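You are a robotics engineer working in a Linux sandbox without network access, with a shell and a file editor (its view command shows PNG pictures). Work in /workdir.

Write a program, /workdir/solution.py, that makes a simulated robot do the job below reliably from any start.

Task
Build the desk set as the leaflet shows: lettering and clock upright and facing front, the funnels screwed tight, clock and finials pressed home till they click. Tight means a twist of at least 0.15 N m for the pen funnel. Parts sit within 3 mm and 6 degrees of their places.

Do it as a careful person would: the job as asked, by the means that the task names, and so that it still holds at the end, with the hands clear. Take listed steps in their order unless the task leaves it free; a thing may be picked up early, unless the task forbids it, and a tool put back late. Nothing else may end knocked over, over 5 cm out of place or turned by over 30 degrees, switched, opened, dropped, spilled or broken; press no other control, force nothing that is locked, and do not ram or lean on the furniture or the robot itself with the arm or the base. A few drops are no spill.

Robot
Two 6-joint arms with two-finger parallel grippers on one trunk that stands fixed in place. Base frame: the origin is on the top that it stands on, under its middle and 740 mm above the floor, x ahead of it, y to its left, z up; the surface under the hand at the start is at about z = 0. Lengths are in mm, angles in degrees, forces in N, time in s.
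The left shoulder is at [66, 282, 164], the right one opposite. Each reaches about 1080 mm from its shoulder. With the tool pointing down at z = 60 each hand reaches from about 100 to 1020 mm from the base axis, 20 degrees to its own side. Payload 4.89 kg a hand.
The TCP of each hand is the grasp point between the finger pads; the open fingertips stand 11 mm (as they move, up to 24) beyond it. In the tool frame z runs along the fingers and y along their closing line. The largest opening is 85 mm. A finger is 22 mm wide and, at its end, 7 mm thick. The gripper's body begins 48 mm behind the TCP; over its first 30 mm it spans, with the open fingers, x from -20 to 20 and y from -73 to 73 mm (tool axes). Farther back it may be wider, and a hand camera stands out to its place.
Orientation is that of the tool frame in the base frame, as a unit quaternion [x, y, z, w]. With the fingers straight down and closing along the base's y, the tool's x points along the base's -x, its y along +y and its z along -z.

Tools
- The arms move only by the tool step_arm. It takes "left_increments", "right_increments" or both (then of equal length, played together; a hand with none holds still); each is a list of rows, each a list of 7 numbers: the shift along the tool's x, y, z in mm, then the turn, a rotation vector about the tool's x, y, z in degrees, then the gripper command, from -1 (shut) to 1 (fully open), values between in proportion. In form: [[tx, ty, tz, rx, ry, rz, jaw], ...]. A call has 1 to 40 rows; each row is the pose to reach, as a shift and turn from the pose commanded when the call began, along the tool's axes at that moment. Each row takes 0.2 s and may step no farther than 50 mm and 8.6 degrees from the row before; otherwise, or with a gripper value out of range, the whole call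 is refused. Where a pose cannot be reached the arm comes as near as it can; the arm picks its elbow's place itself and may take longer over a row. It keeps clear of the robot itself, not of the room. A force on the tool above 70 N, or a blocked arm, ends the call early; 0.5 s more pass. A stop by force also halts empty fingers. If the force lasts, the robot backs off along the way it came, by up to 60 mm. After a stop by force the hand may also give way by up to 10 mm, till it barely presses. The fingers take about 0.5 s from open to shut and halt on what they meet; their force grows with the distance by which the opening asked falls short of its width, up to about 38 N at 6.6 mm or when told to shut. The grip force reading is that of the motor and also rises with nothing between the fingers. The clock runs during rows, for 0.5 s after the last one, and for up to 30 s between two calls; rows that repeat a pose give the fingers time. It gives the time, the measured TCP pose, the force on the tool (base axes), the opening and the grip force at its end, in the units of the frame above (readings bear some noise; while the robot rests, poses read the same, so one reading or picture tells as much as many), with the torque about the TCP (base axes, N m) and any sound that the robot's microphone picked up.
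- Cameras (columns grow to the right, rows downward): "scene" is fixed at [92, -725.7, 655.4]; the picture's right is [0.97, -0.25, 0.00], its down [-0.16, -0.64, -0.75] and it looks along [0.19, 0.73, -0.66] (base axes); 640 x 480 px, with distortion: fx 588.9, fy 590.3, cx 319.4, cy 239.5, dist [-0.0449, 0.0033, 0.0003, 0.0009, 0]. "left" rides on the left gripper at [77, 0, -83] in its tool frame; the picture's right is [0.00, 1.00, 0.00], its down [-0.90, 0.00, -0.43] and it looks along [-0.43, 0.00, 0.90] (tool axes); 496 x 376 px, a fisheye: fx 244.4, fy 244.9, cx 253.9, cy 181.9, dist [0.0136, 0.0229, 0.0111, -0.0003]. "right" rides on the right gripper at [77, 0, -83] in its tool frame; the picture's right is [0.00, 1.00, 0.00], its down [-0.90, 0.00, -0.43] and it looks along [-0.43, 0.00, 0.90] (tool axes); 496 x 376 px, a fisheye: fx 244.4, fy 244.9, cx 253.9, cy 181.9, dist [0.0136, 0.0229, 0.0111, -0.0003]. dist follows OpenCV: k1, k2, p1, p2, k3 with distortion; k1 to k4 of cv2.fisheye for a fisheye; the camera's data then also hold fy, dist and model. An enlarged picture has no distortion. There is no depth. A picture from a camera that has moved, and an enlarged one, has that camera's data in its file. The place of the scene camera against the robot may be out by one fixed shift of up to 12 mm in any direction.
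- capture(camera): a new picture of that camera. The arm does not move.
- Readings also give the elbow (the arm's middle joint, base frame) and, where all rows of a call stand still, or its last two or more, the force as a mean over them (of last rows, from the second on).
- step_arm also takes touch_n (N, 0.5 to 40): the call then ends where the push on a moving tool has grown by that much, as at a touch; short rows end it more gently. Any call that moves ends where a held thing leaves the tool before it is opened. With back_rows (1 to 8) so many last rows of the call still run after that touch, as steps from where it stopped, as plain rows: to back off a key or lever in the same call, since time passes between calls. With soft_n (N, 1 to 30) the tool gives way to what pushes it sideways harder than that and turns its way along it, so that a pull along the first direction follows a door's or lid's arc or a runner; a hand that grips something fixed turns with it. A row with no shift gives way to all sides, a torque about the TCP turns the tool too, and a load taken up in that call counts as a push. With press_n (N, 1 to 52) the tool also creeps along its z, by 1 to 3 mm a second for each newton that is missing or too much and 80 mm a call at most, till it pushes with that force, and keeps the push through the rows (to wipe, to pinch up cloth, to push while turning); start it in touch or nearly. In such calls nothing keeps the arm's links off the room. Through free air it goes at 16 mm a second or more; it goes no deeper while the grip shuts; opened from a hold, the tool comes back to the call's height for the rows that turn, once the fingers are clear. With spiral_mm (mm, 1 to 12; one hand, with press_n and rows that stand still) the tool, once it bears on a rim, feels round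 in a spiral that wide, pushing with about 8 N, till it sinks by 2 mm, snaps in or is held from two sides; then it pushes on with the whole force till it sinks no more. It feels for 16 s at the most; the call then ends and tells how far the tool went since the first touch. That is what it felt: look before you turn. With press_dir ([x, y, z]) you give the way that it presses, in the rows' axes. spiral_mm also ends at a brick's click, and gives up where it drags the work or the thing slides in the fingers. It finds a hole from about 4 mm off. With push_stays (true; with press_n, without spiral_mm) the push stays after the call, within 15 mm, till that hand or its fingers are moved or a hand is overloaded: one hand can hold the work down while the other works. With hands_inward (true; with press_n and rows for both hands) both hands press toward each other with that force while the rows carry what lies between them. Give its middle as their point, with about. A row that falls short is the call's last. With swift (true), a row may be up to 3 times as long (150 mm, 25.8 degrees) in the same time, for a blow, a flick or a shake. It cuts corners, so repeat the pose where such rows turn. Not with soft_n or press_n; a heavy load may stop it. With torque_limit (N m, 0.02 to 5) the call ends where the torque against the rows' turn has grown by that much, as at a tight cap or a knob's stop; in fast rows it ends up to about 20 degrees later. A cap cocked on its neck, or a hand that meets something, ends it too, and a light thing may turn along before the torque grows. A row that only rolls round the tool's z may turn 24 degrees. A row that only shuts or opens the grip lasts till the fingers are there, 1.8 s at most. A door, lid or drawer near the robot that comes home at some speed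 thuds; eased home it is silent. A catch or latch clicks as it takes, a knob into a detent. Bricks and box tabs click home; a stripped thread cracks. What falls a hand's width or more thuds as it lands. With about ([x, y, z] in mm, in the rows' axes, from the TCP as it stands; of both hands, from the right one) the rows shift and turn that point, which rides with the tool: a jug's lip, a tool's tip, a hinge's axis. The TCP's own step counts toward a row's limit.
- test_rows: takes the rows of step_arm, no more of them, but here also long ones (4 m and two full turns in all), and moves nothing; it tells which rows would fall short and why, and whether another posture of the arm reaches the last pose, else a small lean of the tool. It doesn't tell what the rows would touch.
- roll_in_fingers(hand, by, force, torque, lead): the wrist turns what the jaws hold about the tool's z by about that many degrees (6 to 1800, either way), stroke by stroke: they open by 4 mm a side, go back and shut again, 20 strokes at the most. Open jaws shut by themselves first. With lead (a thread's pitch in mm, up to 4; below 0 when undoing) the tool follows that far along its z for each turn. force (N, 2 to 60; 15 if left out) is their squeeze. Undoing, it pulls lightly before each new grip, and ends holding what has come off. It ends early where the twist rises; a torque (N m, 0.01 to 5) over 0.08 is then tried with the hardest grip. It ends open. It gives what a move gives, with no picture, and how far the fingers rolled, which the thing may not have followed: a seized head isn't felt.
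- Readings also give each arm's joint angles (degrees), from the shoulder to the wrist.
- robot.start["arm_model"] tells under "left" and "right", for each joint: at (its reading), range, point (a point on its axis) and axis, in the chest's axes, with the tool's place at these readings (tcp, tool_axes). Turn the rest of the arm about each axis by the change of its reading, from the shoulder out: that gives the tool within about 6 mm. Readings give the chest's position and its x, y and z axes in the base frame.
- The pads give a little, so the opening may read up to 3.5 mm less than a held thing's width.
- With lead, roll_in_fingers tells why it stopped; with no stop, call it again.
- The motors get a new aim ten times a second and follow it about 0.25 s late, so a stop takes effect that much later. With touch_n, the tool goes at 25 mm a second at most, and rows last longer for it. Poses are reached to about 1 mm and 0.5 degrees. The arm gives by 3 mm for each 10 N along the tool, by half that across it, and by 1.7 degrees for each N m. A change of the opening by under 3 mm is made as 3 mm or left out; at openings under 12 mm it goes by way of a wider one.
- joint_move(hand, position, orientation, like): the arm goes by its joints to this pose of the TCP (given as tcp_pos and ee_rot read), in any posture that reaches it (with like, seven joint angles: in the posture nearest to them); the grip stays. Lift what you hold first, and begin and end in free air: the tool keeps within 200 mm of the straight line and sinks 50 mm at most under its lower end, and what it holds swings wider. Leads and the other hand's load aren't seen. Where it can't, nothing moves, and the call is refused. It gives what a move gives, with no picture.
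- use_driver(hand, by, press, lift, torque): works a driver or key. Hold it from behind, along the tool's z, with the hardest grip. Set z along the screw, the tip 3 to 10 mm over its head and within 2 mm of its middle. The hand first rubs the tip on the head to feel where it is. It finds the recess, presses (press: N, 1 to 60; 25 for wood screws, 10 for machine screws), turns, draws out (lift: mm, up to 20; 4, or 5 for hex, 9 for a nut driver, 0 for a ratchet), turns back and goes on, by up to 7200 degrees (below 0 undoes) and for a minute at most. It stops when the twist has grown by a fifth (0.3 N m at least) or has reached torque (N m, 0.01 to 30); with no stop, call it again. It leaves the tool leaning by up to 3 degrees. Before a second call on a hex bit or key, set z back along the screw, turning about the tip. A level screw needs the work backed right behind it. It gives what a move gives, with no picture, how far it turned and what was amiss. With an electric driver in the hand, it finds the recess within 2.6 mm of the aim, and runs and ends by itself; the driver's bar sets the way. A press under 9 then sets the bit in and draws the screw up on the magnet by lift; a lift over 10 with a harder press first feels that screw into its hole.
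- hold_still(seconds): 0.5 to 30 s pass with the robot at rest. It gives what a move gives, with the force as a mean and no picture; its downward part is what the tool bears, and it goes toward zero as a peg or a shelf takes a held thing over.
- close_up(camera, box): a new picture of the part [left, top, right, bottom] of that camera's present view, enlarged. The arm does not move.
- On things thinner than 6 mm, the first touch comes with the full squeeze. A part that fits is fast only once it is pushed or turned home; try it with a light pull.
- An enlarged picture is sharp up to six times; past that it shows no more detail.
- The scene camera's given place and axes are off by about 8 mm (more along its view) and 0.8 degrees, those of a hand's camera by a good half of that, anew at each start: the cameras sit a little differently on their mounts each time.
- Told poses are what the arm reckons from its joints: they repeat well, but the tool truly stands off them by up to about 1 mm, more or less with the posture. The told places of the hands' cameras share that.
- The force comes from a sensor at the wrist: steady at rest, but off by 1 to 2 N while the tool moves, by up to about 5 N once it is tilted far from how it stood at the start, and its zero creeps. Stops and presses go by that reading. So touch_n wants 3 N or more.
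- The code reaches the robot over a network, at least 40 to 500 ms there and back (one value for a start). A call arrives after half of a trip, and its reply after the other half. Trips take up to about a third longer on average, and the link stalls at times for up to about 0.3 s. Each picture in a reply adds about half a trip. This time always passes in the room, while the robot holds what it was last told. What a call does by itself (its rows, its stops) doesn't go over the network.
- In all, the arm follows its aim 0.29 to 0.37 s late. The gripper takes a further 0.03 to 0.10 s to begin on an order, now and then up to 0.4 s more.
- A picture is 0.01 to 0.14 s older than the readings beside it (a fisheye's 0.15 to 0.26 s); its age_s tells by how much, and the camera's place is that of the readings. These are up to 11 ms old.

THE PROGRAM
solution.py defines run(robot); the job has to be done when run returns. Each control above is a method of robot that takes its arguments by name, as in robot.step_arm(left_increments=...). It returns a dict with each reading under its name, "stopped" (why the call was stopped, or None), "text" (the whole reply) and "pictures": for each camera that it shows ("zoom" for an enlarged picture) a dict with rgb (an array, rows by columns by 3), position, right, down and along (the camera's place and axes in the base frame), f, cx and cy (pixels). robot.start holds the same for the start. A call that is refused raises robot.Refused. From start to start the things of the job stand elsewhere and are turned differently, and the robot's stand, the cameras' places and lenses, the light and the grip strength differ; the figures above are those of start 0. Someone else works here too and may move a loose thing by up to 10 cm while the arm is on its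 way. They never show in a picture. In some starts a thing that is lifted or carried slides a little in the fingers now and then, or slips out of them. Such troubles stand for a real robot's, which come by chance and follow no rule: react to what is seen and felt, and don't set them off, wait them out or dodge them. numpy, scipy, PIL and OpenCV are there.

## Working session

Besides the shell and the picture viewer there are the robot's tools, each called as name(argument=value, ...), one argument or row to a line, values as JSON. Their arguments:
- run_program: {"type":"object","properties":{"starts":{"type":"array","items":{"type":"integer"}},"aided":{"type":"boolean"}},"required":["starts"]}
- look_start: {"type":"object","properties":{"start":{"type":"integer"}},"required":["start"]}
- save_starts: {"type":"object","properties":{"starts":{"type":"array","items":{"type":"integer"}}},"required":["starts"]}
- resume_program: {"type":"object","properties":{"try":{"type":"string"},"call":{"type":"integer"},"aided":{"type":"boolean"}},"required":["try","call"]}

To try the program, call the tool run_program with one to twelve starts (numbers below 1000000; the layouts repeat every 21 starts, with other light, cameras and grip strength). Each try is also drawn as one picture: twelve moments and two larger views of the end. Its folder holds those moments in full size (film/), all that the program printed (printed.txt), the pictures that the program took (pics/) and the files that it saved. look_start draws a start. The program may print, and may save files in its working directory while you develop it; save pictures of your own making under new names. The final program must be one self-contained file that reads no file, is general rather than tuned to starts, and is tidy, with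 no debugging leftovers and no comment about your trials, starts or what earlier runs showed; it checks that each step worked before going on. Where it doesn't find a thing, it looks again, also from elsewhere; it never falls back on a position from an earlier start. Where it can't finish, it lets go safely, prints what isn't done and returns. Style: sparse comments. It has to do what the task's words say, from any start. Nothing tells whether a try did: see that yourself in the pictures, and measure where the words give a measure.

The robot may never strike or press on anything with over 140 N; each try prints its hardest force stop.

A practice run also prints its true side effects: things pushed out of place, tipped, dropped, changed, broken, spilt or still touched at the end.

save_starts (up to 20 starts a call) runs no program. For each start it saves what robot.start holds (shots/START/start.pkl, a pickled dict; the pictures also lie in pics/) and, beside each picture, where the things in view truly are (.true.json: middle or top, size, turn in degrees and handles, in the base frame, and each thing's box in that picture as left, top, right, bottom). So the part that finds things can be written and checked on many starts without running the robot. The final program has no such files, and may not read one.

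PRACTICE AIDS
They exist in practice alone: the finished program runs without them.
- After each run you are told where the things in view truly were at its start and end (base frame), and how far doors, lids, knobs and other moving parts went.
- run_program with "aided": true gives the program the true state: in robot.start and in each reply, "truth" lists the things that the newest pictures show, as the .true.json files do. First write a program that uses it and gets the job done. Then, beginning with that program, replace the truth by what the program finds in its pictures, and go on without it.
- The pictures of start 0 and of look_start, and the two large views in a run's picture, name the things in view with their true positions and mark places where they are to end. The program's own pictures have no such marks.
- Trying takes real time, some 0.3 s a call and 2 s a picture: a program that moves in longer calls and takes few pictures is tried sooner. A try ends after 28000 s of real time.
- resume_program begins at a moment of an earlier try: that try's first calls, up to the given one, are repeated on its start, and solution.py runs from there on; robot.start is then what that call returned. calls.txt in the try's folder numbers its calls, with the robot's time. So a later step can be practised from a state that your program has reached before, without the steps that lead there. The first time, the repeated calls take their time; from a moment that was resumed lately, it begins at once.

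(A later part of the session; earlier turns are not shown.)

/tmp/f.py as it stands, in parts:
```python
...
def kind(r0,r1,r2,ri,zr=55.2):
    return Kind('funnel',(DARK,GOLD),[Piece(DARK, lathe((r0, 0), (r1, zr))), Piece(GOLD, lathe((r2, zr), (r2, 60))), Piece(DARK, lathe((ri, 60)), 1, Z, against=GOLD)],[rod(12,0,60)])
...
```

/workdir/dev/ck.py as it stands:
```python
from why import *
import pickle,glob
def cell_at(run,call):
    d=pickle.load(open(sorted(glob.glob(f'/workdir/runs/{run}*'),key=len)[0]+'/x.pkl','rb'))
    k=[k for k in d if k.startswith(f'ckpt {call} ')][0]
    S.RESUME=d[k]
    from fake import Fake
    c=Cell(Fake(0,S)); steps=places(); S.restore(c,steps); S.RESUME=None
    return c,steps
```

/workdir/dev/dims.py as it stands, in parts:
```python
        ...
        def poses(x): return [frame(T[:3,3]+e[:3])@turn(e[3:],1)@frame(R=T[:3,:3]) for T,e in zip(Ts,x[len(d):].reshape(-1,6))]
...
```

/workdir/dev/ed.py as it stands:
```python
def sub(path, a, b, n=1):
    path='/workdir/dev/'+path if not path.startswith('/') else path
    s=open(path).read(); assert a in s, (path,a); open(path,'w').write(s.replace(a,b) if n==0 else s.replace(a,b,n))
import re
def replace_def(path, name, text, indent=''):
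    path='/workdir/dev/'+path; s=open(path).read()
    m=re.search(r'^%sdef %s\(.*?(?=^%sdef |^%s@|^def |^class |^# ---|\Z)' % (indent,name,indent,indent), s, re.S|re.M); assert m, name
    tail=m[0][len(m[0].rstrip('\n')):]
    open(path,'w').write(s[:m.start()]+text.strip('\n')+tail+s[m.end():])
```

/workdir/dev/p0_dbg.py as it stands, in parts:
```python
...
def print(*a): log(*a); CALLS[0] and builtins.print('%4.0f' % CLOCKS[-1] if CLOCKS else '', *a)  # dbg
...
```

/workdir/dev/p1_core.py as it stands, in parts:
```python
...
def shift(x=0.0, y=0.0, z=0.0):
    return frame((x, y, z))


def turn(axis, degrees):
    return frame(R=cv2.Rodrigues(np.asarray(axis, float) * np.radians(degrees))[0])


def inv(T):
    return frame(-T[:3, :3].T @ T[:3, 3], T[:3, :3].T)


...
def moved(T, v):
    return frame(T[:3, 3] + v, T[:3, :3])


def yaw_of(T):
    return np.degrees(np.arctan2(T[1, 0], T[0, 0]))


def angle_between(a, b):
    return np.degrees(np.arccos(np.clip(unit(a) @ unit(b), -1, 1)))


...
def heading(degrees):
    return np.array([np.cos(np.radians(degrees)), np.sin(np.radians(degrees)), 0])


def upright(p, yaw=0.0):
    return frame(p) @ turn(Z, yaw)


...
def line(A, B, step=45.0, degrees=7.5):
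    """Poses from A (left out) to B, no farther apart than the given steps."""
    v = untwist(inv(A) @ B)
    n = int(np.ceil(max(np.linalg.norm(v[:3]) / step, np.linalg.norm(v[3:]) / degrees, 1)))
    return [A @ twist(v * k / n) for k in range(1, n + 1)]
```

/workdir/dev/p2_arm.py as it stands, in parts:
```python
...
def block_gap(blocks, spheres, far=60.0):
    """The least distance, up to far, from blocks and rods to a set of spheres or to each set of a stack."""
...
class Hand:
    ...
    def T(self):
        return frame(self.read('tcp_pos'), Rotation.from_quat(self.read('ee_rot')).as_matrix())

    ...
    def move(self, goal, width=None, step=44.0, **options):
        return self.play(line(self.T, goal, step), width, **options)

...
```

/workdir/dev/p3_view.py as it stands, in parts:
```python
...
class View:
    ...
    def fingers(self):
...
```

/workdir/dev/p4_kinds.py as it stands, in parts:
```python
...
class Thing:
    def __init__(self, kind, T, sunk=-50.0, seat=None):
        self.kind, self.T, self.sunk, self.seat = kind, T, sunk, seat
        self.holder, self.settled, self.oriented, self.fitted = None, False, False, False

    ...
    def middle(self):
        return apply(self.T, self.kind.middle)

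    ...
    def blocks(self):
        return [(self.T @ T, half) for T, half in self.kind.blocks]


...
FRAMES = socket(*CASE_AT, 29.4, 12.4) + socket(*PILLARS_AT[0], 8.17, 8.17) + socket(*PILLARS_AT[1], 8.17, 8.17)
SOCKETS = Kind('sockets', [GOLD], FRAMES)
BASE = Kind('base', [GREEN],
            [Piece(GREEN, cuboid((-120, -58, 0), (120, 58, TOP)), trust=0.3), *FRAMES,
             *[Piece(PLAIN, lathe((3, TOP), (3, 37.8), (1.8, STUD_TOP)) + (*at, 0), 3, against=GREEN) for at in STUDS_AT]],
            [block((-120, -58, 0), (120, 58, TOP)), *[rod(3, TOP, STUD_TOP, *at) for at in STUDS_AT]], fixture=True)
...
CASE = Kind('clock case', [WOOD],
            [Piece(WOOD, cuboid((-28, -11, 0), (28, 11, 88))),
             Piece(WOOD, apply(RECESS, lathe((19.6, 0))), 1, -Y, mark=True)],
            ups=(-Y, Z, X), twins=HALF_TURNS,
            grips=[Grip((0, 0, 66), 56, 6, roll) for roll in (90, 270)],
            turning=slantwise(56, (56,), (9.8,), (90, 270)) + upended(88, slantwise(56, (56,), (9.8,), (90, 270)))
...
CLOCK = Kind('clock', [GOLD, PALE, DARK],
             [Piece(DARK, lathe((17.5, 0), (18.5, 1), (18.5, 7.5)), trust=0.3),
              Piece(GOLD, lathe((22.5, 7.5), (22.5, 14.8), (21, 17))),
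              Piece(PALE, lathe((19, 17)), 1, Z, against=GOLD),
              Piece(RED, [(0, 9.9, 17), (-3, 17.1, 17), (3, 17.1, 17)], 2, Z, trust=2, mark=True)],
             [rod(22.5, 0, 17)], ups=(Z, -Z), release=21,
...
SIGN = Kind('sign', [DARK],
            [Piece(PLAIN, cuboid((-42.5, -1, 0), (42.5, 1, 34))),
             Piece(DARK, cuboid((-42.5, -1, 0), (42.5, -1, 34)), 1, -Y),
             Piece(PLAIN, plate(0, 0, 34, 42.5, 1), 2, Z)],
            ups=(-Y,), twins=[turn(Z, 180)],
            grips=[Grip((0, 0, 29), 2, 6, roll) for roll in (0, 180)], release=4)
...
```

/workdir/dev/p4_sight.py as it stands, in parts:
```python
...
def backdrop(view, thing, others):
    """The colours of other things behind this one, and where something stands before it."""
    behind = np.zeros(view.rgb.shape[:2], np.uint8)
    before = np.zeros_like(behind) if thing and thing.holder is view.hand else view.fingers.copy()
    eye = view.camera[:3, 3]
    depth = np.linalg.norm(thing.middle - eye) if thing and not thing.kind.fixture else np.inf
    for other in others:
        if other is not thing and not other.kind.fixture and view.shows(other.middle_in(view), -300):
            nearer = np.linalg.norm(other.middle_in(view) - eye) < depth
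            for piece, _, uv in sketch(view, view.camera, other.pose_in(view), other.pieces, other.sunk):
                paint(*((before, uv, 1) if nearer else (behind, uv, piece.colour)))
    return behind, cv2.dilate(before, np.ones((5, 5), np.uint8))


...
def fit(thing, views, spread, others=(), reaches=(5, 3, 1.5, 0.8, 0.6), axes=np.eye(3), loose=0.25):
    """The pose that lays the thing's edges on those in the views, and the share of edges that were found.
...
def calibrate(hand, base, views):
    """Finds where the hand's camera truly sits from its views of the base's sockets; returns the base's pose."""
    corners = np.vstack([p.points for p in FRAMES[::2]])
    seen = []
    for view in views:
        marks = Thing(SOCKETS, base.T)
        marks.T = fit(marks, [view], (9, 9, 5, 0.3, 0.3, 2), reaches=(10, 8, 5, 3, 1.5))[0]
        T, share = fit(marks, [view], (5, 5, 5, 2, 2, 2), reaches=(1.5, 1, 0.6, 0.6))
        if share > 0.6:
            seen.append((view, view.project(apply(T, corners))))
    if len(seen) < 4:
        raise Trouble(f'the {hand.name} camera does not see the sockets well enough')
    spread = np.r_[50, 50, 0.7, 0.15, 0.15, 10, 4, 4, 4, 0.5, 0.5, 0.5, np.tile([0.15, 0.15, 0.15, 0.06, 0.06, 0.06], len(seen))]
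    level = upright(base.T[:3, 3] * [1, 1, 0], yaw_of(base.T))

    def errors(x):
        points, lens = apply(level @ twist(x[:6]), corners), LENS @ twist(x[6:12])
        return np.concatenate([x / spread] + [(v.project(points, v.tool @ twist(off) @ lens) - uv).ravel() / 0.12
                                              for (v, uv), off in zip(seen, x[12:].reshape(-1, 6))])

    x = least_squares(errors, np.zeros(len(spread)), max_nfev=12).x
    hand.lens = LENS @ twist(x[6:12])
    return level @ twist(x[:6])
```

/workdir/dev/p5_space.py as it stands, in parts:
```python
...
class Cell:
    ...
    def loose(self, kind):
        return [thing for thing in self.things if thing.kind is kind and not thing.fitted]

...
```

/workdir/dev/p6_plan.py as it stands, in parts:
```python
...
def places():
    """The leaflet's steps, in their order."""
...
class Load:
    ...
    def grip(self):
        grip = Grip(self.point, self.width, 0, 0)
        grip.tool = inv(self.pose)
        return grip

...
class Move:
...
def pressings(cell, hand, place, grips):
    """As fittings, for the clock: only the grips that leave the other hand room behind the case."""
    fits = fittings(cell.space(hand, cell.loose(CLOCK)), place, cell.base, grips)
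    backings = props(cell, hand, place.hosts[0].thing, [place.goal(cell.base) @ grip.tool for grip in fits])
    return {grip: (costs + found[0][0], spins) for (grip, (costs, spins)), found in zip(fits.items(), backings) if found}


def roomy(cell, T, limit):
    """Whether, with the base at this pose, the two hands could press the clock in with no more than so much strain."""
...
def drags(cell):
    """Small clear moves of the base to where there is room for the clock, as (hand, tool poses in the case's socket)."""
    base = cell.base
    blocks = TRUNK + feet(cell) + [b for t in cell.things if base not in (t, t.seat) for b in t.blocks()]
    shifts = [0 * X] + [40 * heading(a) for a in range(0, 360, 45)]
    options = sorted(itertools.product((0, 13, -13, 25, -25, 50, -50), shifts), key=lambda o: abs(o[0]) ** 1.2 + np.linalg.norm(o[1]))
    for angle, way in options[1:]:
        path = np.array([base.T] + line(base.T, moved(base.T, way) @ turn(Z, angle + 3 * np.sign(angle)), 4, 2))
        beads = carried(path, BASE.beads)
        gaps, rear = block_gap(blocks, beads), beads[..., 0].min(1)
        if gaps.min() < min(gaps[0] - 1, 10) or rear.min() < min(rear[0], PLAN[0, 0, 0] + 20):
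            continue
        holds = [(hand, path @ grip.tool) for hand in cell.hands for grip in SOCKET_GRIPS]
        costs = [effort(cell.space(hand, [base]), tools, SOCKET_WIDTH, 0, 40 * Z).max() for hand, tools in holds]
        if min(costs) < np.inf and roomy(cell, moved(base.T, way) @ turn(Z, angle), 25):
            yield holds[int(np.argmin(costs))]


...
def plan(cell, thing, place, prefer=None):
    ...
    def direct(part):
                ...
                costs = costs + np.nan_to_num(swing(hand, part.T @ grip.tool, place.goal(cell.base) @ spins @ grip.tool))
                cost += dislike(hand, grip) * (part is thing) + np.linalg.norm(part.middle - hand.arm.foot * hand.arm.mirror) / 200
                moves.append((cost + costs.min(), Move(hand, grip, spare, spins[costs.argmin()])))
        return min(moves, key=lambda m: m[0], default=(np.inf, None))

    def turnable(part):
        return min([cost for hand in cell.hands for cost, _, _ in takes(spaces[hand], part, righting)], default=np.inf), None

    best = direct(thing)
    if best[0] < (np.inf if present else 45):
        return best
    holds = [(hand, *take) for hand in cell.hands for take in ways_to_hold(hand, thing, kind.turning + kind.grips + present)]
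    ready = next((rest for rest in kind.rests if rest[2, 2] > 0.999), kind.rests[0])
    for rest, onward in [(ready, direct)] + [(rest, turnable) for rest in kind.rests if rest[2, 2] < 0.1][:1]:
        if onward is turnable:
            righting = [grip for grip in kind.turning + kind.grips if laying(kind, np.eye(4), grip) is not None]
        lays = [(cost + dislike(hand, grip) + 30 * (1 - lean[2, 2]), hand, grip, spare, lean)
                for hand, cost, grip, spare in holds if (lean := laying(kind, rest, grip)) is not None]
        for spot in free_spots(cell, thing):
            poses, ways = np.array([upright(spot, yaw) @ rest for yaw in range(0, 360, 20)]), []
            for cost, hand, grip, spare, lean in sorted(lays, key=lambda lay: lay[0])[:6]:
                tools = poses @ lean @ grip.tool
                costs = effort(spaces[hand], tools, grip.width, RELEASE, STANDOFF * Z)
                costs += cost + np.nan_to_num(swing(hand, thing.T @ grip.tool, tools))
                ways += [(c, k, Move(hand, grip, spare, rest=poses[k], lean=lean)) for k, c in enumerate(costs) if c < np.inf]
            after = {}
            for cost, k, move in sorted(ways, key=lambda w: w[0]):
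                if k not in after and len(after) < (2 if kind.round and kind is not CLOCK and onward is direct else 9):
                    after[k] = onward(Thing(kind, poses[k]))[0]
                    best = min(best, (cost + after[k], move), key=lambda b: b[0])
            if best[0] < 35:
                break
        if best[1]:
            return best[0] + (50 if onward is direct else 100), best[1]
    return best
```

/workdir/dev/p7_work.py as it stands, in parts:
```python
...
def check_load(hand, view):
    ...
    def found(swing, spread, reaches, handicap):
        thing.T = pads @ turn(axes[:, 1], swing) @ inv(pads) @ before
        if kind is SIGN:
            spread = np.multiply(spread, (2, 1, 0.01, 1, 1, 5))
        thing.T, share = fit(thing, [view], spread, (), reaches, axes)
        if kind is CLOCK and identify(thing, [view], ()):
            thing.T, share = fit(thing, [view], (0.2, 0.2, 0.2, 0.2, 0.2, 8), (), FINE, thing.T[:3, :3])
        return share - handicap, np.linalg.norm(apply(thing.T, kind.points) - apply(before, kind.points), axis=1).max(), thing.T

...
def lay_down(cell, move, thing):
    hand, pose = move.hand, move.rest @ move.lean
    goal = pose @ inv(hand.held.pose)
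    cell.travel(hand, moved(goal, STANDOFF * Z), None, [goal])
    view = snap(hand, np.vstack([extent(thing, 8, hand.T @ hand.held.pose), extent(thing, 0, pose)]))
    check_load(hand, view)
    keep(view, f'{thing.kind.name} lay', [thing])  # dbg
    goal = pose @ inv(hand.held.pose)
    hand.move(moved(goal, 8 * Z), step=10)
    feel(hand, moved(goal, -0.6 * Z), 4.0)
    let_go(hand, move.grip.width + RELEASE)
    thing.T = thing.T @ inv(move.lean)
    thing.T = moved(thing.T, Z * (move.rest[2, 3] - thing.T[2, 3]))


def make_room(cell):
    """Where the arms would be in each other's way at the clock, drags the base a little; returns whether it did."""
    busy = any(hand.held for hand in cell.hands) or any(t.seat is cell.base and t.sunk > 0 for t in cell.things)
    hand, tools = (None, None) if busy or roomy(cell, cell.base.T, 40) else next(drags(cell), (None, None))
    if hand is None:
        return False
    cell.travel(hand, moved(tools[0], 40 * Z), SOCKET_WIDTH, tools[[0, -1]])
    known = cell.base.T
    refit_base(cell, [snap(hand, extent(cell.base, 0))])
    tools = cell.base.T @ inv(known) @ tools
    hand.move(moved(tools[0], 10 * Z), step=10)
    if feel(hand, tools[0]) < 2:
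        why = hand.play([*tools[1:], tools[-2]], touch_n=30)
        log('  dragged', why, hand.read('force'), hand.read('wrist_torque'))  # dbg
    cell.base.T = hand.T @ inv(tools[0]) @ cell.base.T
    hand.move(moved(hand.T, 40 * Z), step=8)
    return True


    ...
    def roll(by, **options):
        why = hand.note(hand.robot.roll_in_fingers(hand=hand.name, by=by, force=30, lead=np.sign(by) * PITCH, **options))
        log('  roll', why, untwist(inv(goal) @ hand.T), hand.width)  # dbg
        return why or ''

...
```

```bash
cd /workdir && sed -n 54,66p runs/038_start16/calls.txt | cut -c1-420; cat dev/p2_arm.py | sed -n 95,229p
```

```text
54 90.3 s step_arm
55 93.6 s step_arm
56 93.7 s close_up
57 96.5 s step_arm
58 96.5 s close_up
59 132.5 s step_arm
60 136.4 s step_arm
61 136.5 s close_up
62 138.5 s step_arm
63 140.4 s step_arm
64 143.9 s step_arm
65 146.1 s step_arm
66 151.1 s step_arm
        a = unit(np.cross(z, n))
        r, h = dot(w - 100 * a, u), dot(w - 100 * a, Z)
        bend = np.clip((r * r + h * h - 425 ** 2 - 392 ** 2) / (2 * 425 * 392), -1, 1)
        q3 = np.arccos(bend)
        q2 = np.arctan2(r, h) - np.arctan2(392 * np.sin(q3), 425 + 392 * bend)
        q = np.degrees(np.concatenate([q1, q2, q3, q2 + q3 - np.arctan2(-dot(a, Z), dot(a, u)),
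                                       np.arccos(np.clip(dot(z, n), -1, 1)),
                                       np.arctan2(-dot(x, np.cross(z, a)), -dot(x, a))], -1))
        q[..., 0], q[..., 3] = wrap(q[..., 0]), wrap(q[..., 3] - 103) + 103
        fine = np.all((q >= JOINT_RANGE[:, 0]) & (q <= JOINT_RANGE[:, 1]), axis=-1, keepdims=True) & (reach > 150)
        return np.where(fine, q, np.nan)

    def links(self, q):
        return with_radii(LINKS[:, :7] @ self.chain(q)[..., :7, :], LINKS[:, 7])


def with_radii(centres, radii):
    return np.concatenate([centres, np.broadcast_to(radii[:, None], centres.shape[:-1] + (1,))], -1)


def carried(T, spheres):
    return with_radii(spheres[:, :3] @ np.swapaxes(T[..., :3, :3], -1, -2) + T[..., None, :3, 3], spheres[:, 3])


def gap_between(a, b):
    """The least distance between two sets of spheres, or between each pair of two stacks of sets."""
    p, q = a[..., :3], np.swapaxes(b[..., :3], -1, -2)
    d = np.sqrt(np.abs(dot(p, p) + np.sum(q * q, axis=-2, keepdims=True) - 2 * p @ q))
    return (d - a[..., 3:] - b[..., None, :, 3]).min((-1, -2))


def block(low, high, T=np.eye(4)):
    low, high = np.array(low, float), np.array(high, float)
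    return T @ frame((low + high) / 2), (high - low) / 2


def rod(radius, low, high, x=0.0, y=0.0):
    return shift(x, y, (low + high) / 2), np.array([radius, (high - low) / 2])


def block_gap(blocks, spheres, far=60.0):
    """The least distance, up to far, from blocks and rods to a set of spheres or to each set of a stack."""
    flat = spheres.reshape(-1, 4)
    centres, least = np.ascontiguousarray(flat[:, :3].T), np.full(len(flat), far)
    low, high = (flat[:, :3] - flat[:, 3:]).min(0) - far, (flat[:, :3] + flat[:, 3:]).max(0) + far
    for T, half in blocks:
        extent = np.abs(T[:3, :3]) @ half[[0, -2, -1]]
        if np.all((T[:3, 3] + extent > low) & (T[:3, 3] - extent < high)):
            d = np.abs(T[:3, :3].T @ (centres - T[:3, 3:]))
            d = (d if len(half) == 3 else np.array([np.hypot(d[0], d[1]), d[2]])) - half[:, None]
            distance = np.sqrt((np.maximum(d, 0) ** 2).sum(0)) + np.minimum(d.max(0), 0)
            least = np.minimum(least, distance - flat[:, 3])
    return least.reshape(spheres.shape[:-1]).min(-1)


TRUNK = [block((-50, -50, 0), (50, 50, 92)), block((-130, -28, 85), (68, 28, 114)),
         block((-26, -26, 0), (26, 26, 1100), shift(z=100) @ turn(Y, -15))]
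TABLE = block((-2000, -2000, -500), (2000, 2000, 0))


class Hand:
    """One arm's controls and readings."""

    def __init__(self, robot, name):
        self.robot, self.name = robot, name
        self.arm = Arm(robot.start['arm_model'][name]['point'][0])
        self.optics = robot.start['pictures'][name]
        self.reply, self.sounds = robot.start, ''
        self.lens, self.calibrated, self.mounts, self.white = LENS.copy(), False, [], None
        self.asked, self.held, self.refused = OPEN, None, []

    def read(self, what):
        return np.array(self.reply[f'{self.name}_{what}'], float)

    @property
    def T(self):
        return frame(self.read('tcp_pos'), Rotation.from_quat(self.read('ee_rot')).as_matrix())

    @property
    def width(self):
        return float(self.read('gripper_width'))

    @property
    def q(self):
        return np.delete(self.read('joint angles'), 2)

    def rows(self, poses, width):
        jaw, here = float(np.clip(width / 42.5 - 1, -1, 1)), inv(self.T)
        return {f'{self.name}_increments': [[*map(float, untwist(here @ P)), jaw] for P in poses]}

    def note(self, reply):
        self.reply = reply
        CLOCKS.append(reply['t'])  # dbg
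        for k in set(reply) - set(self.robot.start) - {'stopped'}:  # dbg
            if not any(w in k for w in ('joints allow', 'mean force', 'stopped in row')): log('    reply', k, str(reply[k])[:150])  # dbg
        if any('out of reach' in k for k in reply): balk(self, reply)  # dbg
        self.sounds += ' '.join(str(v) for k, v in reply.items() if 'sound' in k or 'hear' in k)
        return reply['stopped'] or next((k for k in reply if 'out of reach' in k), None)

    def balks(self, reply, poses):
        """Whether the reply tells of a pose that the arm can't take; its posture is avoided from then on."""
        words = next((v for k, v in reply.items() if 'out of reach' in k or 'fall short' in k), None)
        if words:
            q = self.arm.joints(poses[int(re.search(r'\d+', words)[0]) - 1])
            self.refused += [q] * bool(np.isfinite(q).all())
            log('    balks', self.name, q.round(1).tolist(), words[:90])  # dbg
        return bool(words)

    def reaches(self, *poses):
        poses = [P for A, B in zip([self.T, *poses], poses) for P in line(A, B, 15.0)]
        return not self.balks(self.robot.test_rows(**self.rows(poses, self.asked)), poses)

    def play(self, poses, width=None, **options):
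        """Runs through the poses; returns why it stopped early, or None."""
        self.asked = self.asked if width is None else width
        poses = poses if options else poses + poses[-1:] * 2
        while poses:
            poses = [P for A, B in zip([self.T, *poses], poses) for P in line(A, B, 48.0, 7.6)]
            n, here = 1, inv(self.T)
            while n < min(40, len(poses)) and np.linalg.norm(rotvec(here @ poses[n])) < 95:
                n += 1
            why = self.note(self.robot.step_arm(**self.rows(poses[:n], self.asked), **options))
            if self.held and (self.width < EMPTY or 'left the tool' in (why or '')):
                raise Trouble(f'the {self.held.thing.kind.name} slipped')
            if self.balks(self.reply, poses) or why:
                return why
            poses = poses[n:]
        return None

    def move(self, goal, width=None, step=44.0, **options):
        return self.play(line(self.T, goal, step), width, **options)

    def jaws(self, width):
        self.play([self.T], width)
        return self.width
```

```bash
cd /workdir && cat > /tmp/t1.py <<'E'
from ck import *
c,steps=cell_at('038_start16',91)
def cost(T):
    trial, (case, clock, *_) = copy(c), places()
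    trial.base, case.thing = Thing(BASE, T), Thing(CASE, T @ case.pose)
    trial.things = [trial.base, case.thing] + [t for t in c.things if t.kind not in (BASE, CASE)]
    return sorted((round(costs.min() + grip.cost),hand.name,round(angle_between(-grip.tool[:3,2],Z)),CLOCK.grips.index(grip)) for hand in c.hands for grip, (costs, _) in pressings(trial, hand, clock, CLOCK.grips).items())[:4]
print(c.base.T[:3,3],yaw_of(c.base.T),cost(c.base.T))
c.base.T=upright(np.array([148.27,172.55,.8]),-154.72)
h,tools=next(drags(c),(None,None))
print(h.name,tools[0][:3,3], tools[-1][:3,3], yaw_of(tools[0]), yaw_of(tools[-1]), len(tools))
for d,a in [((40,0),0),((28,-28),0),((0,-40),0),((0,0),13),((0,0),-13),((0,0),-25),((0,0),25),((28,-28),-25),((40,0),-25)]:
    print(d,a,cost(moved(c.base.T,np.r_[d,0.])@turn(Z,a)))
E
./py /tmp/t1.py; grep -E "cost|Trying|balk" runs/038_start16/log.txt | cut -c1-150 | awk '{k=$2$3$4$5$6$7$8$9$10$11; if(k!=p)print; p=k}' | head -60
```

```text
 [160.33 161.79   0.  ] -153.86035181397364 [(34, 'right', 63, 19), (101, 'right', 57, 18)]
 right [159.37 149.04  38.3 ] [199.37 149.04  38.3 ] 115.28 115.28 12
 (40, 0) 0 [(25, 'right', 63, 19), (110, 'right', 42, 16)]
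 (28, -28) 0 [(21, 'right', 63, 19), (39, 'right', 57, 18)]
 (0, -40) 0 [(90, 'right', 63, 14)]
 (0, 0) 13 []
 (0, 0) -13 [(30, 'right', 63, 19), (33, 'right', 50, 17), (33, 'right', 57, 28), (33, 'right', 63, 29)]
 (0, 0) -25 [(18, 'right', 63, 19), (22, 'left', 63, 29), (22, 'right', 63, 29), (25, 'right', 57, 28)]
 (0, 0) 25 [(28, 'left', 63, 24), (32, 'left', 57, 23), (34, 'left', 63, 34)]
 (28, -28) -25 [(17, 'left', 63, 9), (18, 'left', 63, 19), (18, 'right', 63, 19), (19, 'left', 50, 17)]
 (40, 0) -25 [(15, 'right', 57, 8), (17, 'right', 57, 18), (18, 'left', 57, 18), (18, 'left', 63, 19)]
 209 clock case left cost 76 tilt 70 to [ 130. -160.    0.]
 226 Trying again: the clock case slid in the fingers.
 252 clock case left cost 9 tilt 0 to place
 298 clock left cost 99 tilt 0 to [390. 204.   0.]
 360 clock right cost 97 tilt 0 to [390. 204.   0.]
 504 clock left cost 97 tilt 0 to [390. 204.   0.]
 782 clock right cost 97 tilt 0 to [390. 204.   0.]
 949 clock left cost 97 tilt 0 to [390. 204.   0.]
1010 clock right cost 97 tilt 0 to [390. 204.   0.]
1135 clock left cost 97 tilt 0 to [390. 204.   0.]
1415 clock right cost 97 tilt 0 to [390. 204.   0.]
1543 clock left cost 97 tilt 0 to [390. 204.   0.]
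1723 clock right cost 97 tilt 0 to [390. 204.   0.]
1775 clock left cost 97 tilt 0 to [390. 204.   0.]
1826 clock right cost 97 tilt 0 to [390. 204.   0.]
1927 clock left cost 97 tilt 0 to [390. 204.   0.]
2028 clock right cost 97 tilt 0 to [390. 204.   0.]
2064 Trying again: the clock slid in the fingers.
2107 clock left cost 97 tilt 0 to [390. 204.   0.]
2166 clock right cost 97 tilt 0 to [390. 204.   0.]
2292 clock right cost 96 tilt 63 to place
2351 Trying again: the other hand does not get behind the clock case.
2423 clock left cost 88 tilt 0 to [312. 100.   0.]
```

```bash
cd /workdir
python3 - <<'E'
import sys; sys.path.insert(0,'dev')
from ed import *
sub('p4_sight.py',"before = np.zeros_like(behind) if thing and thing.holder is view.hand else view.fingers.copy()",
"between = thing and thing.holder is view.hand and thing.kind is not SIGN\n    before = np.zeros_like(behind) if between else view.fingers.copy()")
sub('p7_work.py',"spread = np.multiply(spread, (2, 1, 0.01, 1, 1, 5))","spread = np.multiply(spread, (2, 1.5, 0.01, 0.01, 1, 0.01))")
sub('p4_sight.py','''    corners = np.vstack([p.points for p in FRAMES[::2]])
    seen = []
    for view in views:
        marks = Thing(SOCKETS, base.T)
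        marks.T = fit(marks, [view], (9, 9, 5, 0.3, 0.3, 2), reaches=(10, 8, 5, 3, 1.5))[0]
        T, share = fit(marks, [view], (5, 5, 5, 2, 2, 2), reaches=(1.5, 1, 0.6, 0.6))
        if share > 0.6:''','''    def found(view, x, y):
        marks = Thing(SOCKETS, base.T @ shift(x, y))
        marks.T = fit(marks, [view], (9, 9, 7, 0.3, 0.3, 2), reaches=(10, 8, 5, 3, 1.5))[0]
        return fit(marks, [view], (5, 5, 5, 2, 2, 2), reaches=(1.5, 1, 0.6, 0.6))

    corners, seen = np.vstack([p.points for p in FRAMES[::2]]), []
    for view in views:
        T, share = max((found(view, *at) for at in itertools.product((0, -9, 9), repeat=2)), key=lambda f: f[1])
        if share > 0.6:''')
sub('p4_sight.py',"10, 4, 4, 4, 0.5","10, 4, 4, 7, 0.5")
sub('p6_plan.py','''    """Small clear moves of the base to where there is room for the clock, as (hand, tool poses in the case's socket)."""''',
'''    """Small clear moves of the base to where there is room for the clock, as (hand, tool poses in the case's socket).

    Parted fingers are stiff only across the socket, so they turn the base or shift it that way.
    """''')
sub('p6_plan.py','''    shifts = [0 * X] + [40 * heading(a) for a in range(0, 360, 45)]
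    options = sorted(itertools.product((0, 13, -13, 25, -25, 50, -50), shifts), key=lambda o: abs(o[0]) ** 1.2 + np.linalg.norm(o[1]))
    for angle, way in options[1:]:
        path = np.array([base.T] + line(base.T, moved(base.T, way) @ turn(Z, angle + 3 * np.sign(angle)), 4, 2))
''','''    options = itertools.product((0, 13, -13, 23, -23, 50, -50), (0, 20, -20, 40, -40))
    for angle, way in sorted(options, key=lambda o: abs(o[0]) ** 1.2 + abs(o[1]))[1:]:
        goal = base.T @ shift(y=way) @ turn(Z, angle)
        path = np.array([base.T] + line(base.T, goal @ turn(Z, 4 * np.sign(angle)), 4, 2))
''')
sub('p6_plan.py',"roomy(cell, moved(base.T, way) @ turn(Z, angle), 25)","roomy(cell, goal, 22)")
sub('p7_work.py',"roomy(cell, cell.base.T, 40)","roomy(cell, cell.base.T, 33)")
sub('p6_plan.py','''    best = direct(thing)
    if best[0] < (np.inf if present else 45):
        return best
''','''    best = straight = direct(thing)
    if best[0] < (np.inf if present else 45):
        return best
''')
sub('p6_plan.py','''                if k not in after and len(after) < (2 if kind.round and kind is not CLOCK and onward is direct else 9):
                    after[k] = onward(Thing(kind, poses[k]))[0]
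                    best = min(best, (cost + after[k], move), key=lambda b: b[0])
            if best[0] < 35:
                break
        if best[1]:
            return best[0] + (50 if onward is direct else 100), best[1]
    return best''','''                fresh = k not in after and not any(np.allclose(poses[k], old) for old in thing.laid)
                if fresh and len(after) < (2 if kind.round and kind is not CLOCK and onward is direct else 9):
                    after[k] = onward(Thing(kind, poses[k]))[0]
                    best = min(best, (cost + after[k] + (25 if onward is direct else 75), move), key=lambda b: b[0])
            if best[0] < (60 if onward is direct else 110) and best is not straight:
                break
        if best[1]:
            break
    return best''')
sub('p4_kinds.py',"self.holder, self.settled, self.oriented, self.fitted = None, False, False, False","self.holder, self.settled, self.oriented, self.fitted, self.laid = None, False, False, False, []")
sub('p7_work.py',"    thing.T = thing.T @ inv(move.lean)\n","    thing.laid.append(move.rest)\n    thing.T = thing.T @ inv(move.lean)\n")
E
dev/build.sh; sed -i 's/for d,a in .*/for d,a in []:/' /tmp/t1.py; ./py /tmp/t1.py; cat > /tmp/t3.py <<'E'
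from ck import *
c,steps=cell_at('034_start13',115)
t=c.loose(CLOCK)[0] if c.loose(CLOCK) else None
for h in c.hands:
    if h.held: h.held.thing.holder=None; h.held=None
t.sunk=-50; t.seat=None
for u in c.things: print(u.kind.name,u.middle.round())
for at in [(300,150),(200,-150),(230,60)]:
    t.T=upright(np.array([*at,0.]),70)@CLOCK.rests[1]
    print(at,'gap',block_gap([b for u in c.things if u is not t for b in u.blocks()],np.array([[*at,8,22.5]])))
E
./py /tmp/t3.py
```

```text
 [160.33 161.79   0.  ] -153.86035181397364 [(34, 'right', 63, 19), (101, 'right', 57, 18)]
 right [159.37 149.04  38.3 ] [147.49 146.56  38.3 ] -64.72000000000001 -91.72000000000001 15
 base [261. -29.  19.]
 rack [327. 219.  18.]
 sign [327. 219.  41.]
 pillar [249. 236.  51.]
 pillar [257. 180.  51.]
 pen [398. 256.  81.]
 pen [408. 202.  81.]
 board [ 303. -232.    6.]
 neighbour's work [ 316. -476.   18.]
 neighbour's work [320. 664.  18.]
 leaflet [ 554. -176.   42.]
 clock case [287. -26.  54.]
 rosette [ 254. -341.    5.]
 rosette [ 357. -353.    4.]
 finial [ 234. -206.   23.]
 finial [ 248. -243.   16.]
 clock [ 81. 121.   9.]
 funnel [ 417. -213.   18.]
 funnel [ 390. -251.   25.]
 (300, 150) gap -13.26587028197126
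 (200, -150) gap -5.566337882796233
 (230, 60) gap -31.365613058764925
```

run_program(
  starts=[37,15,6,7,9,12],
)

```text
start 37: the program ran to its end; ended at 1775 s after 710 calls; force stops 0; side effects: none; picture: runs/039_start37/film.png
truly, at the start (base frame, mm): marble base middle [147.0, 172.0, 20.0], turned -155.0 degrees; brass rosette middle [380.0, 136.0, 5.0], turned 100.0 degrees; desk pen middle [367.0, 485.0, 81.0], turned -52.0 degrees; slotted pillar middle [247.0, 394.0, 51.0], turned -52.0 degrees; brass rosette middle [190.0, -40.0, 5.0], turned 45.0 degrees; desk pen middle [402.0, 444.0, 81.0], turned -52.0 degrees; slotted pillar middle [282.0, 350.0, 51.0], turned -142.0 degrees; engraved sign middle [324.0, 418.0, 41.0], turned -52.0 degrees; clock case middle [179.0, -167.0, 11.0], turned 44.0 degrees; pen funnel middle [417.0, 3.0, 42.0], turned -94.0 degrees; ball finial middle [277.0, 13.0, 25.0], turned -94.0 degrees; pen funnel middle [424.0, -60.0, 23.0], turned 121.0 degrees; ball finial middle [287.0, -44.0, 19.0], turned 147.0 degrees; clock insert middle [531.0, 470.0, 9.0], turned 164.0 degrees; desk set leaflet middle [615.0, 61.0, 133.0], turned -91.0 degrees; trim board middle [345.0, -20.0, 11.0], turned -94.0 degrees
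truly, at the end (base frame, mm): marble base middle [147.0, 174.0, 20.0], turned 180.0 degrees; brass rosette middle [235.0, 156.0, 27.0], turned 106.0 degrees; desk pen middle [58.0, 155.0, 122.0], turned -150.0 degrees; slotted pillar middle [101.0, 208.0, 39.0], turned -1.0 degrees; brass rosette middle [60.0, 156.0, 27.0], turned 48.0 degrees; desk pen middle [237.0, 156.0, 122.0], turned -105.0 degrees; slotted pillar middle [193.0, 208.0, 39.0], turned 180.0 degrees; engraved sign middle [147.0, 208.0, 43.0], turned 180.0 degrees; clock case middle [147.0, 148.0, 56.0], turned -180.0 degrees; pen funnel middle [235.0, 156.0, 61.0], turned -100.0 degrees; ball finial middle [193.0, 208.0, 75.0], turned -73.0 degrees; pen funnel middle [59.0, 157.0, 61.0], turned -88.0 degrees; ball finial middle [101.0, 208.0, 75.0], turned 73.0 degrees; clock insert middle [147.0, 160.0, 72.0], turned -180.0 degrees; pen refill middle [279.0, -322.0, 55.0], turned -90.0 degrees; pen refill middle [319.0, -322.0, 55.0], turned -90.0 degrees
 359 Trying again: the left hand was stopped on its way: stopped in row 13 (left hand): the arm was blocked (hand on something outside); the commanded pose is now the measured one.
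 378 Trying again: the left hand was stopped on its way: stopped in row 14 (left hand): the arm was blocked (hand on something outside); the commanded pose is now the measured one.
1331 Trying again: the funnel slid in the fingers.
1390 Trying again: the funnel did not come tight on its seat.
1460 Trying again: the funnel did not come tight on its seat.
1775 The desk set is built.

start 15: the program ran to its end; ended at 874 s after 425 calls; force stops 0; side effects: none; picture: runs/039_start15/film.png
truly, at the start (base frame, mm): marble base middle [160.0, 33.0, 20.0], turned 112.0 degrees; brass rosette middle [356.0, -277.0, 5.0], turned 33.0 degrees; desk pen middle [344.0, 262.0, 81.0], turned -97.0 degrees; slotted pillar middle [188.0, 266.0, 51.0], turned -90.0 degrees; brass rosette middle [51.0, -158.0, 5.0], turned 80.0 degrees; desk pen middle [340.0, 209.0, 81.0], turned -90.0 degrees; slotted pillar middle [188.0, 210.0, 51.0], turned 180.0 degrees; engraved sign middle [263.0, 237.0, 41.0], turned -90.0 degrees; clock case middle [348.0, 9.0, 11.0], turned -91.0 degrees; pen funnel middle [340.0, -152.0, 42.0], turned -90.0 degrees; ball finial middle [200.0, -151.0, 25.0], turned -90.0 degrees; pen funnel middle [359.0, -191.0, 23.0], turned 148.0 degrees; ball finial middle [200.0, -207.0, 25.0], turned -90.0 degrees; clock insert middle [256.0, 357.0, 9.0], turned 22.0 degrees; pen barrel middle [349.0, -419.0, 49.0], turned -90.0 degrees; pen refill middle [349.0, -472.0, 55.0], turned -90.0 degrees
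truly, at the end (base frame, mm): marble base middle [160.0, 33.0, 20.0], turned 112.0 degrees; brass rosette middle [356.0, -277.0, 5.0], turned 33.0 degrees; desk pen middle [344.0, 262.0, 81.0], turned -97.0 degrees; slotted pillar middle [174.0, 88.0, 39.0], turned -68.0 degrees; brass rosette middle [51.0, -158.0, 5.0], turned 80.0 degrees; desk pen middle [340.0, 209.0, 81.0], turned -90.0 degrees; slotted pillar middle [209.0, 3.0, 39.0], turned 112.0 degrees; engraved sign middle [192.0, 46.0, 43.0], turned 112.0 degrees; clock case middle [136.0, 23.0, 56.0], turned 112.0 degrees; pen funnel middle [340.0, -152.0, 42.0], turned -90.0 degrees; ball finial middle [316.0, 76.0, 13.0], turned 92.0 degrees; pen funnel middle [361.0, -189.0, 23.0], turned 65.0 degrees; ball finial middle [200.0, -207.0, 25.0], turned -90.0 degrees; clock insert middle [147.0, 27.0, 72.0], turned 112.0 degrees; pen barrel middle [269.0, -419.0, 49.0], turned -90.0 degrees; pen barrel middle [309.0, -419.0, 49.0], turned -90.0 degrees
 530 Trying again: the finial slid in the fingers.
 565 Trying again: the finial does not go in.
 576 Trying again: the finial had to be put down.
 667 Trying again: the finial slid in the fingers.
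 703 Trying again: the finial does not go in.
 714 Trying again: the finial had to be put down.
 820 Trying again: the finial slid in the fingers.
 854 Trying again: the finial does not go in.
 865 Trying again: the finial had to be put down.
 874 Not done: finial, finial, rosette, rosette, funnel, funnel, pen, pen.

start 6: the program ran to its end; ended at 1598 s after 627 calls; force stops 0; side effects: none; picture: runs/039_start6/film.png
truly, at the start (base frame, mm): marble base middle [275.0, -20.0, 20.0], turned -90.0 degrees; brass rosette middle [155.0, -130.0, 5.0], turned 92.0 degrees; desk pen middle [401.0, 274.0, 81.0], turned -73.0 degrees; slotted pillar middle [257.0, 233.0, 51.0], turned -73.0 degrees; brass rosette middle [392.0, -376.0, 5.0], turned 126.0 degrees; desk pen middle [418.0, 223.0, 81.0], turned -73.0 degrees; slotted pillar middle [273.0, 179.0, 51.0], turned -163.0 degrees; engraved sign middle [336.0, 227.0, 41.0], turned -73.0 degrees; clock case middle [420.0, -10.0, 11.0], turned 101.0 degrees; pen funnel middle [418.0, -219.0, 42.0], turned -86.0 degrees; ball finial middle [294.0, -235.0, 20.0], turned 37.0 degrees; pen funnel middle [422.0, -275.0, 42.0], turned -86.0 degrees; ball finial middle [282.0, -284.0, 25.0], turned -86.0 degrees; clock insert middle [139.0, -38.0, 9.0], turned 92.0 degrees; desk set leaflet middle [613.0, -106.0, 133.0], turned -86.0 degrees; desk set rack middle [336.0, 227.0, 18.0], turned -73.0 degrees
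truly, at the end (base frame, mm): marble base middle [274.0, -21.0, 20.0], turned -90.0 degrees; brass rosette middle [292.0, 67.0, 27.0], turned 115.0 degrees; desk pen middle [291.0, -111.0, 122.0], turned -32.0 degrees; slotted pillar middle [240.0, -67.0, 39.0], turned 90.0 degrees; brass rosette middle [292.0, -109.0, 27.0], turned 177.0 degrees; desk pen middle [292.0, 66.0, 122.0], turned -104.0 degrees; slotted pillar middle [241.0, 25.0, 39.0], turned -90.0 degrees; engraved sign middle [240.0, -21.0, 43.0], turned -91.0 degrees; clock case middle [300.0, -21.0, 56.0], turned -90.0 degrees; pen funnel middle [293.0, 67.0, 61.0], turned -73.0 degrees; ball finial middle [240.0, -67.0, 75.0], turned 13.0 degrees; pen funnel middle [292.0, -109.0, 61.0], turned -73.0 degrees; ball finial middle [241.0, 25.0, 75.0], turned -54.0 degrees; clock insert middle [289.0, -21.0, 72.0], turned -90.0 degrees; pen barrel middle [279.0, -469.0, 49.0], turned -90.0 degrees; pen barrel middle [319.0, -469.0, 49.0], turned -90.0 degrees
 285 Trying again: the clock slid in the fingers.
 480 Trying again: the pillar does not go in.
 513 Trying again: the pillar does not go in.
 521 Trying again: the pillar slid in the fingers.
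1393 Trying again: the pen does not go in.
1419 Trying again: the pen does not go in.
1437 Trying again: the pen had to be put down.
1598 The desk set is built.

start 7: the program ran to its end; ended at 1309 s after 561 calls; force stops 0; side effects: none; picture: runs/039_start7/film.png
truly, at the start (base frame, mm): marble base middle [227.0, -90.0, 20.0], turned -90.0 degrees; brass rosette middle [115.0, -100.0, 5.0], turned 110.0 degrees; desk pen middle [255.0, 218.0, 81.0], turned -68.0 degrees; slotted pillar middle [115.0, 164.0, 51.0], turned -68.0 degrees; brass rosette middle [153.0, -367.0, 5.0], turned -88.0 degrees; desk pen middle [277.0, 168.0, 81.0], turned -68.0 degrees; slotted pillar middle [136.0, 112.0, 51.0], turned -158.0 degrees; engraved sign middle [195.0, 166.0, 41.0], turned -68.0 degrees; clock case middle [385.0, -118.0, 11.0], turned 26.0 degrees; pen funnel middle [370.0, -282.0, 42.0], turned -87.0 degrees; ball finial middle [231.0, -291.0, 25.0], turned -87.0 degrees; pen funnel middle [374.0, -338.0, 42.0], turned -87.0 degrees; ball finial middle [226.0, -363.0, 19.0], turned -172.0 degrees; clock insert middle [370.0, 26.0, 9.0], turned 120.0 degrees; pen barrel middle [349.0, -519.0, 49.0], turned -90.0 degrees; pen refill middle [350.0, -572.0, 55.0], turned -90.0 degrees
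truly, at the end (base frame, mm): marble base middle [227.0, -90.0, 20.0], turned -90.0 degrees; brass rosette middle [245.0, -2.0, 27.0], turned 137.0 degrees; desk pen middle [255.0, 218.0, 81.0], turned -68.0 degrees; slotted pillar middle [193.0, -137.0, 39.0], turned 91.0 degrees; brass rosette middle [153.0, -367.0, 5.0], turned -88.0 degrees; desk pen middle [277.0, 168.0, 81.0], turned -68.0 degrees; slotted pillar middle [193.0, -44.0, 39.0], turned -89.0 degrees; engraved sign middle [193.0, -90.0, 43.0], turned -90.0 degrees; clock case middle [253.0, -91.0, 56.0], turned -89.0 degrees; pen funnel middle [370.0, -282.0, 42.0], turned -87.0 degrees; ball finial middle [193.0, -137.0, 75.0], turned 38.0 degrees; pen funnel middle [374.0, -338.0, 42.0], turned -87.0 degrees; ball finial middle [193.0, -44.0, 75.0], turned 81.0 degrees; clock insert middle [242.0, -91.0, 72.0], turned -89.0 degrees
 235 Trying again: the clock case slid in the fingers.
 246 Trying again: the clock case had to be put down.
 791 Trying again: the finial did not come with the fingers.
 997 Trying again: the left arm can't take the rosette that way.
1036 Trying again: the left arm can't take the rosette that way.
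1054 Trying again: the rosette is not where it was.
1136 Trying again: the rosette is not where it was.
1220 Trying again: the rosette is not where it was.
1302 Trying again: the rosette is not where it was.
1308 Not done: rosette, funnel, funnel, pen, pen.

start 9: the program ran to its end; ended at 913 s after 438 calls; force stops 0; side effects: none; picture: runs/039_start9/film.png
truly, at the start (base frame, mm): marble base middle [293.0, 10.0, 20.0], turned -86.0 degrees; brass rosette middle [406.0, -114.0, 5.0], turned -29.0 degrees; desk pen middle [340.0, 287.0, 81.0], turned -76.0 degrees; slotted pillar middle [194.0, 252.0, 51.0], turned -76.0 degrees; brass rosette middle [128.0, -51.0, 5.0], turned 174.0 degrees; desk pen middle [355.0, 235.0, 81.0], turned -76.0 degrees; slotted pillar middle [208.0, 198.0, 51.0], turned -166.0 degrees; engraved sign middle [274.0, 243.0, 41.0], turned -76.0 degrees; clock case middle [154.0, 40.0, 11.0], turned 15.0 degrees; pen funnel middle [346.0, -196.0, 42.0], turned -103.0 degrees; ball finial middle [210.0, -164.0, 25.0], turned -103.0 degrees; pen funnel middle [318.0, -260.0, 23.0], turned -59.0 degrees; ball finial middle [197.0, -219.0, 25.0], turned -103.0 degrees; clock insert middle [420.0, -29.0, 9.0], turned 105.0 degrees; desk set leaflet middle [595.0, 43.0, 133.0], turned -83.0 degrees; pen barrel middle [399.0, -419.0, 49.0], turned -90.0 degrees
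truly, at the end (base frame, mm): marble base middle [293.0, 10.0, 20.0], turned -86.0 degrees; brass rosette middle [406.0, -114.0, 5.0], turned -29.0 degrees; desk pen middle [340.0, 287.0, 81.0], turned -76.0 degrees; slotted pillar middle [262.0, -40.0, 39.0], turned 94.0 degrees; brass rosette middle [128.0, -51.0, 5.0], turned 174.0 degrees; desk pen middle [355.0, 235.0, 81.0], turned -76.0 degrees; slotted pillar middle [257.0, 55.0, 39.0], turned -86.0 degrees; engraved sign middle [259.0, 8.0, 46.0], turned -87.0 degrees; clock case middle [319.0, 12.0, 56.0], turned -86.0 degrees; pen funnel middle [346.0, -196.0, 42.0], turned -103.0 degrees; ball finial middle [134.0, 13.0, 7.0], turned -1.0 degrees; pen funnel middle [315.0, -261.0, 23.0], turned -142.0 degrees; ball finial middle [157.0, 99.0, 13.0], turned -77.0 degrees; clock insert middle [308.0, 11.0, 72.0], turned -86.0 degrees; desk set rack middle [274.0, 243.0, 18.0], turned -76.0 degrees
 394 Trying again: the pillar slid in the fingers.
 550 Trying again: the finial slid in the fingers.
 585 Trying again: the finial does not go in.
 596 Trying again: the finial had to be put down.
 711 Trying again: the finial slid in the fingers.
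 736 Trying again: the finial did not click.
 748 Trying again: the finial had to be put down.
 894 Trying again: the finial does not go in.
 899 Trying again: the finial slid in the fingers.
 913 Not done: finial, finial, rosette, rosette, funnel, funnel, pen, pen.

start 12: the program ran to its end; ended at 1543 s after 689 calls; force stops 1, the hardest at 70 N; side effects: none; picture: runs/039_start12/film.png
truly, at the start (base frame, mm): marble base middle [290.0, -62.0, 20.0], turned 95.0 degrees; brass rosette middle [132.0, -289.0, 5.0], turned 156.0 degrees; desk pen middle [251.0, 184.0, 81.0], turned -107.0 degrees; slotted pillar middle [108.0, 231.0, 51.0], turned -107.0 degrees; brass rosette middle [257.0, -237.0, 17.0], turned 10.0 degrees; desk pen middle [237.0, 132.0, 81.0], turned -107.0 degrees; slotted pillar middle [92.0, 177.0, 51.0], turned 163.0 degrees; engraved sign middle [172.0, 182.0, 41.0], turned -107.0 degrees; clock case middle [87.0, -158.0, 11.0], turned -85.0 degrees; pen funnel middle [335.0, -236.0, 23.0], turned -51.0 degrees; ball finial middle [194.0, -257.0, 25.0], turned -90.0 degrees; pen funnel middle [334.0, -313.0, 42.0], turned -90.0 degrees; ball finial middle [185.0, -296.0, 19.0], turned -23.0 degrees; clock insert middle [370.0, -395.0, 9.0], turned 66.0 degrees; desk set leaflet middle [531.0, 44.0, 133.0], turned -82.0 degrees; desk set rack middle [172.0, 182.0, 18.0], turned -107.0 degrees
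truly, at the end (base frame, mm): marble base middle [290.0, -62.0, 20.0], turned 95.0 degrees; brass rosette middle [265.0, 24.0, 27.0], turned -93.0 degrees; desk pen middle [266.0, 23.0, 122.0], turned -130.0 degrees; slotted pillar middle [320.0, -13.0, 39.0], turned -84.0 degrees; brass rosette middle [280.0, -151.0, 27.0], turned 23.0 degrees; desk pen middle [282.0, -151.0, 122.0], turned -130.0 degrees; slotted pillar middle [328.0, -104.0, 39.0], turned 95.0 degrees; engraved sign middle [324.0, -59.0, 43.0], turned 95.0 degrees; clock case middle [264.0, -64.0, 56.0], turned 96.0 degrees; pen funnel middle [264.0, 25.0, 61.0], turned -140.0 degrees; ball finial middle [328.0, -104.0, 75.0], turned -75.0 degrees; pen funnel middle [280.0, -151.0, 61.0], turned -113.0 degrees; ball finial middle [320.0, -13.0, 75.0], turned -113.0 degrees; clock insert middle [276.0, -63.0, 72.0], turned 96.0 degrees; pen barrel middle [269.0, -519.0, 49.0], turned -90.0 degrees; pen barrel middle [309.0, -519.0, 49.0], turned -90.0 degrees
 665 Trying again: the finial is not where it was.
 849 Trying again: a finger met something at the rosette.
 870 Trying again: a finger met something at the rosette.
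1119 Trying again: the left hand was stopped on its way: stopped in row 23 (left hand): the force on the tool passed its limit at 70 N (the readings are from after the stop); the commanded pose is now the measured one.
1129 Trying again: the funnel slid in the fingers.
1142 Trying again: the funnel had to be put down.
1543 The desk set is built.
```

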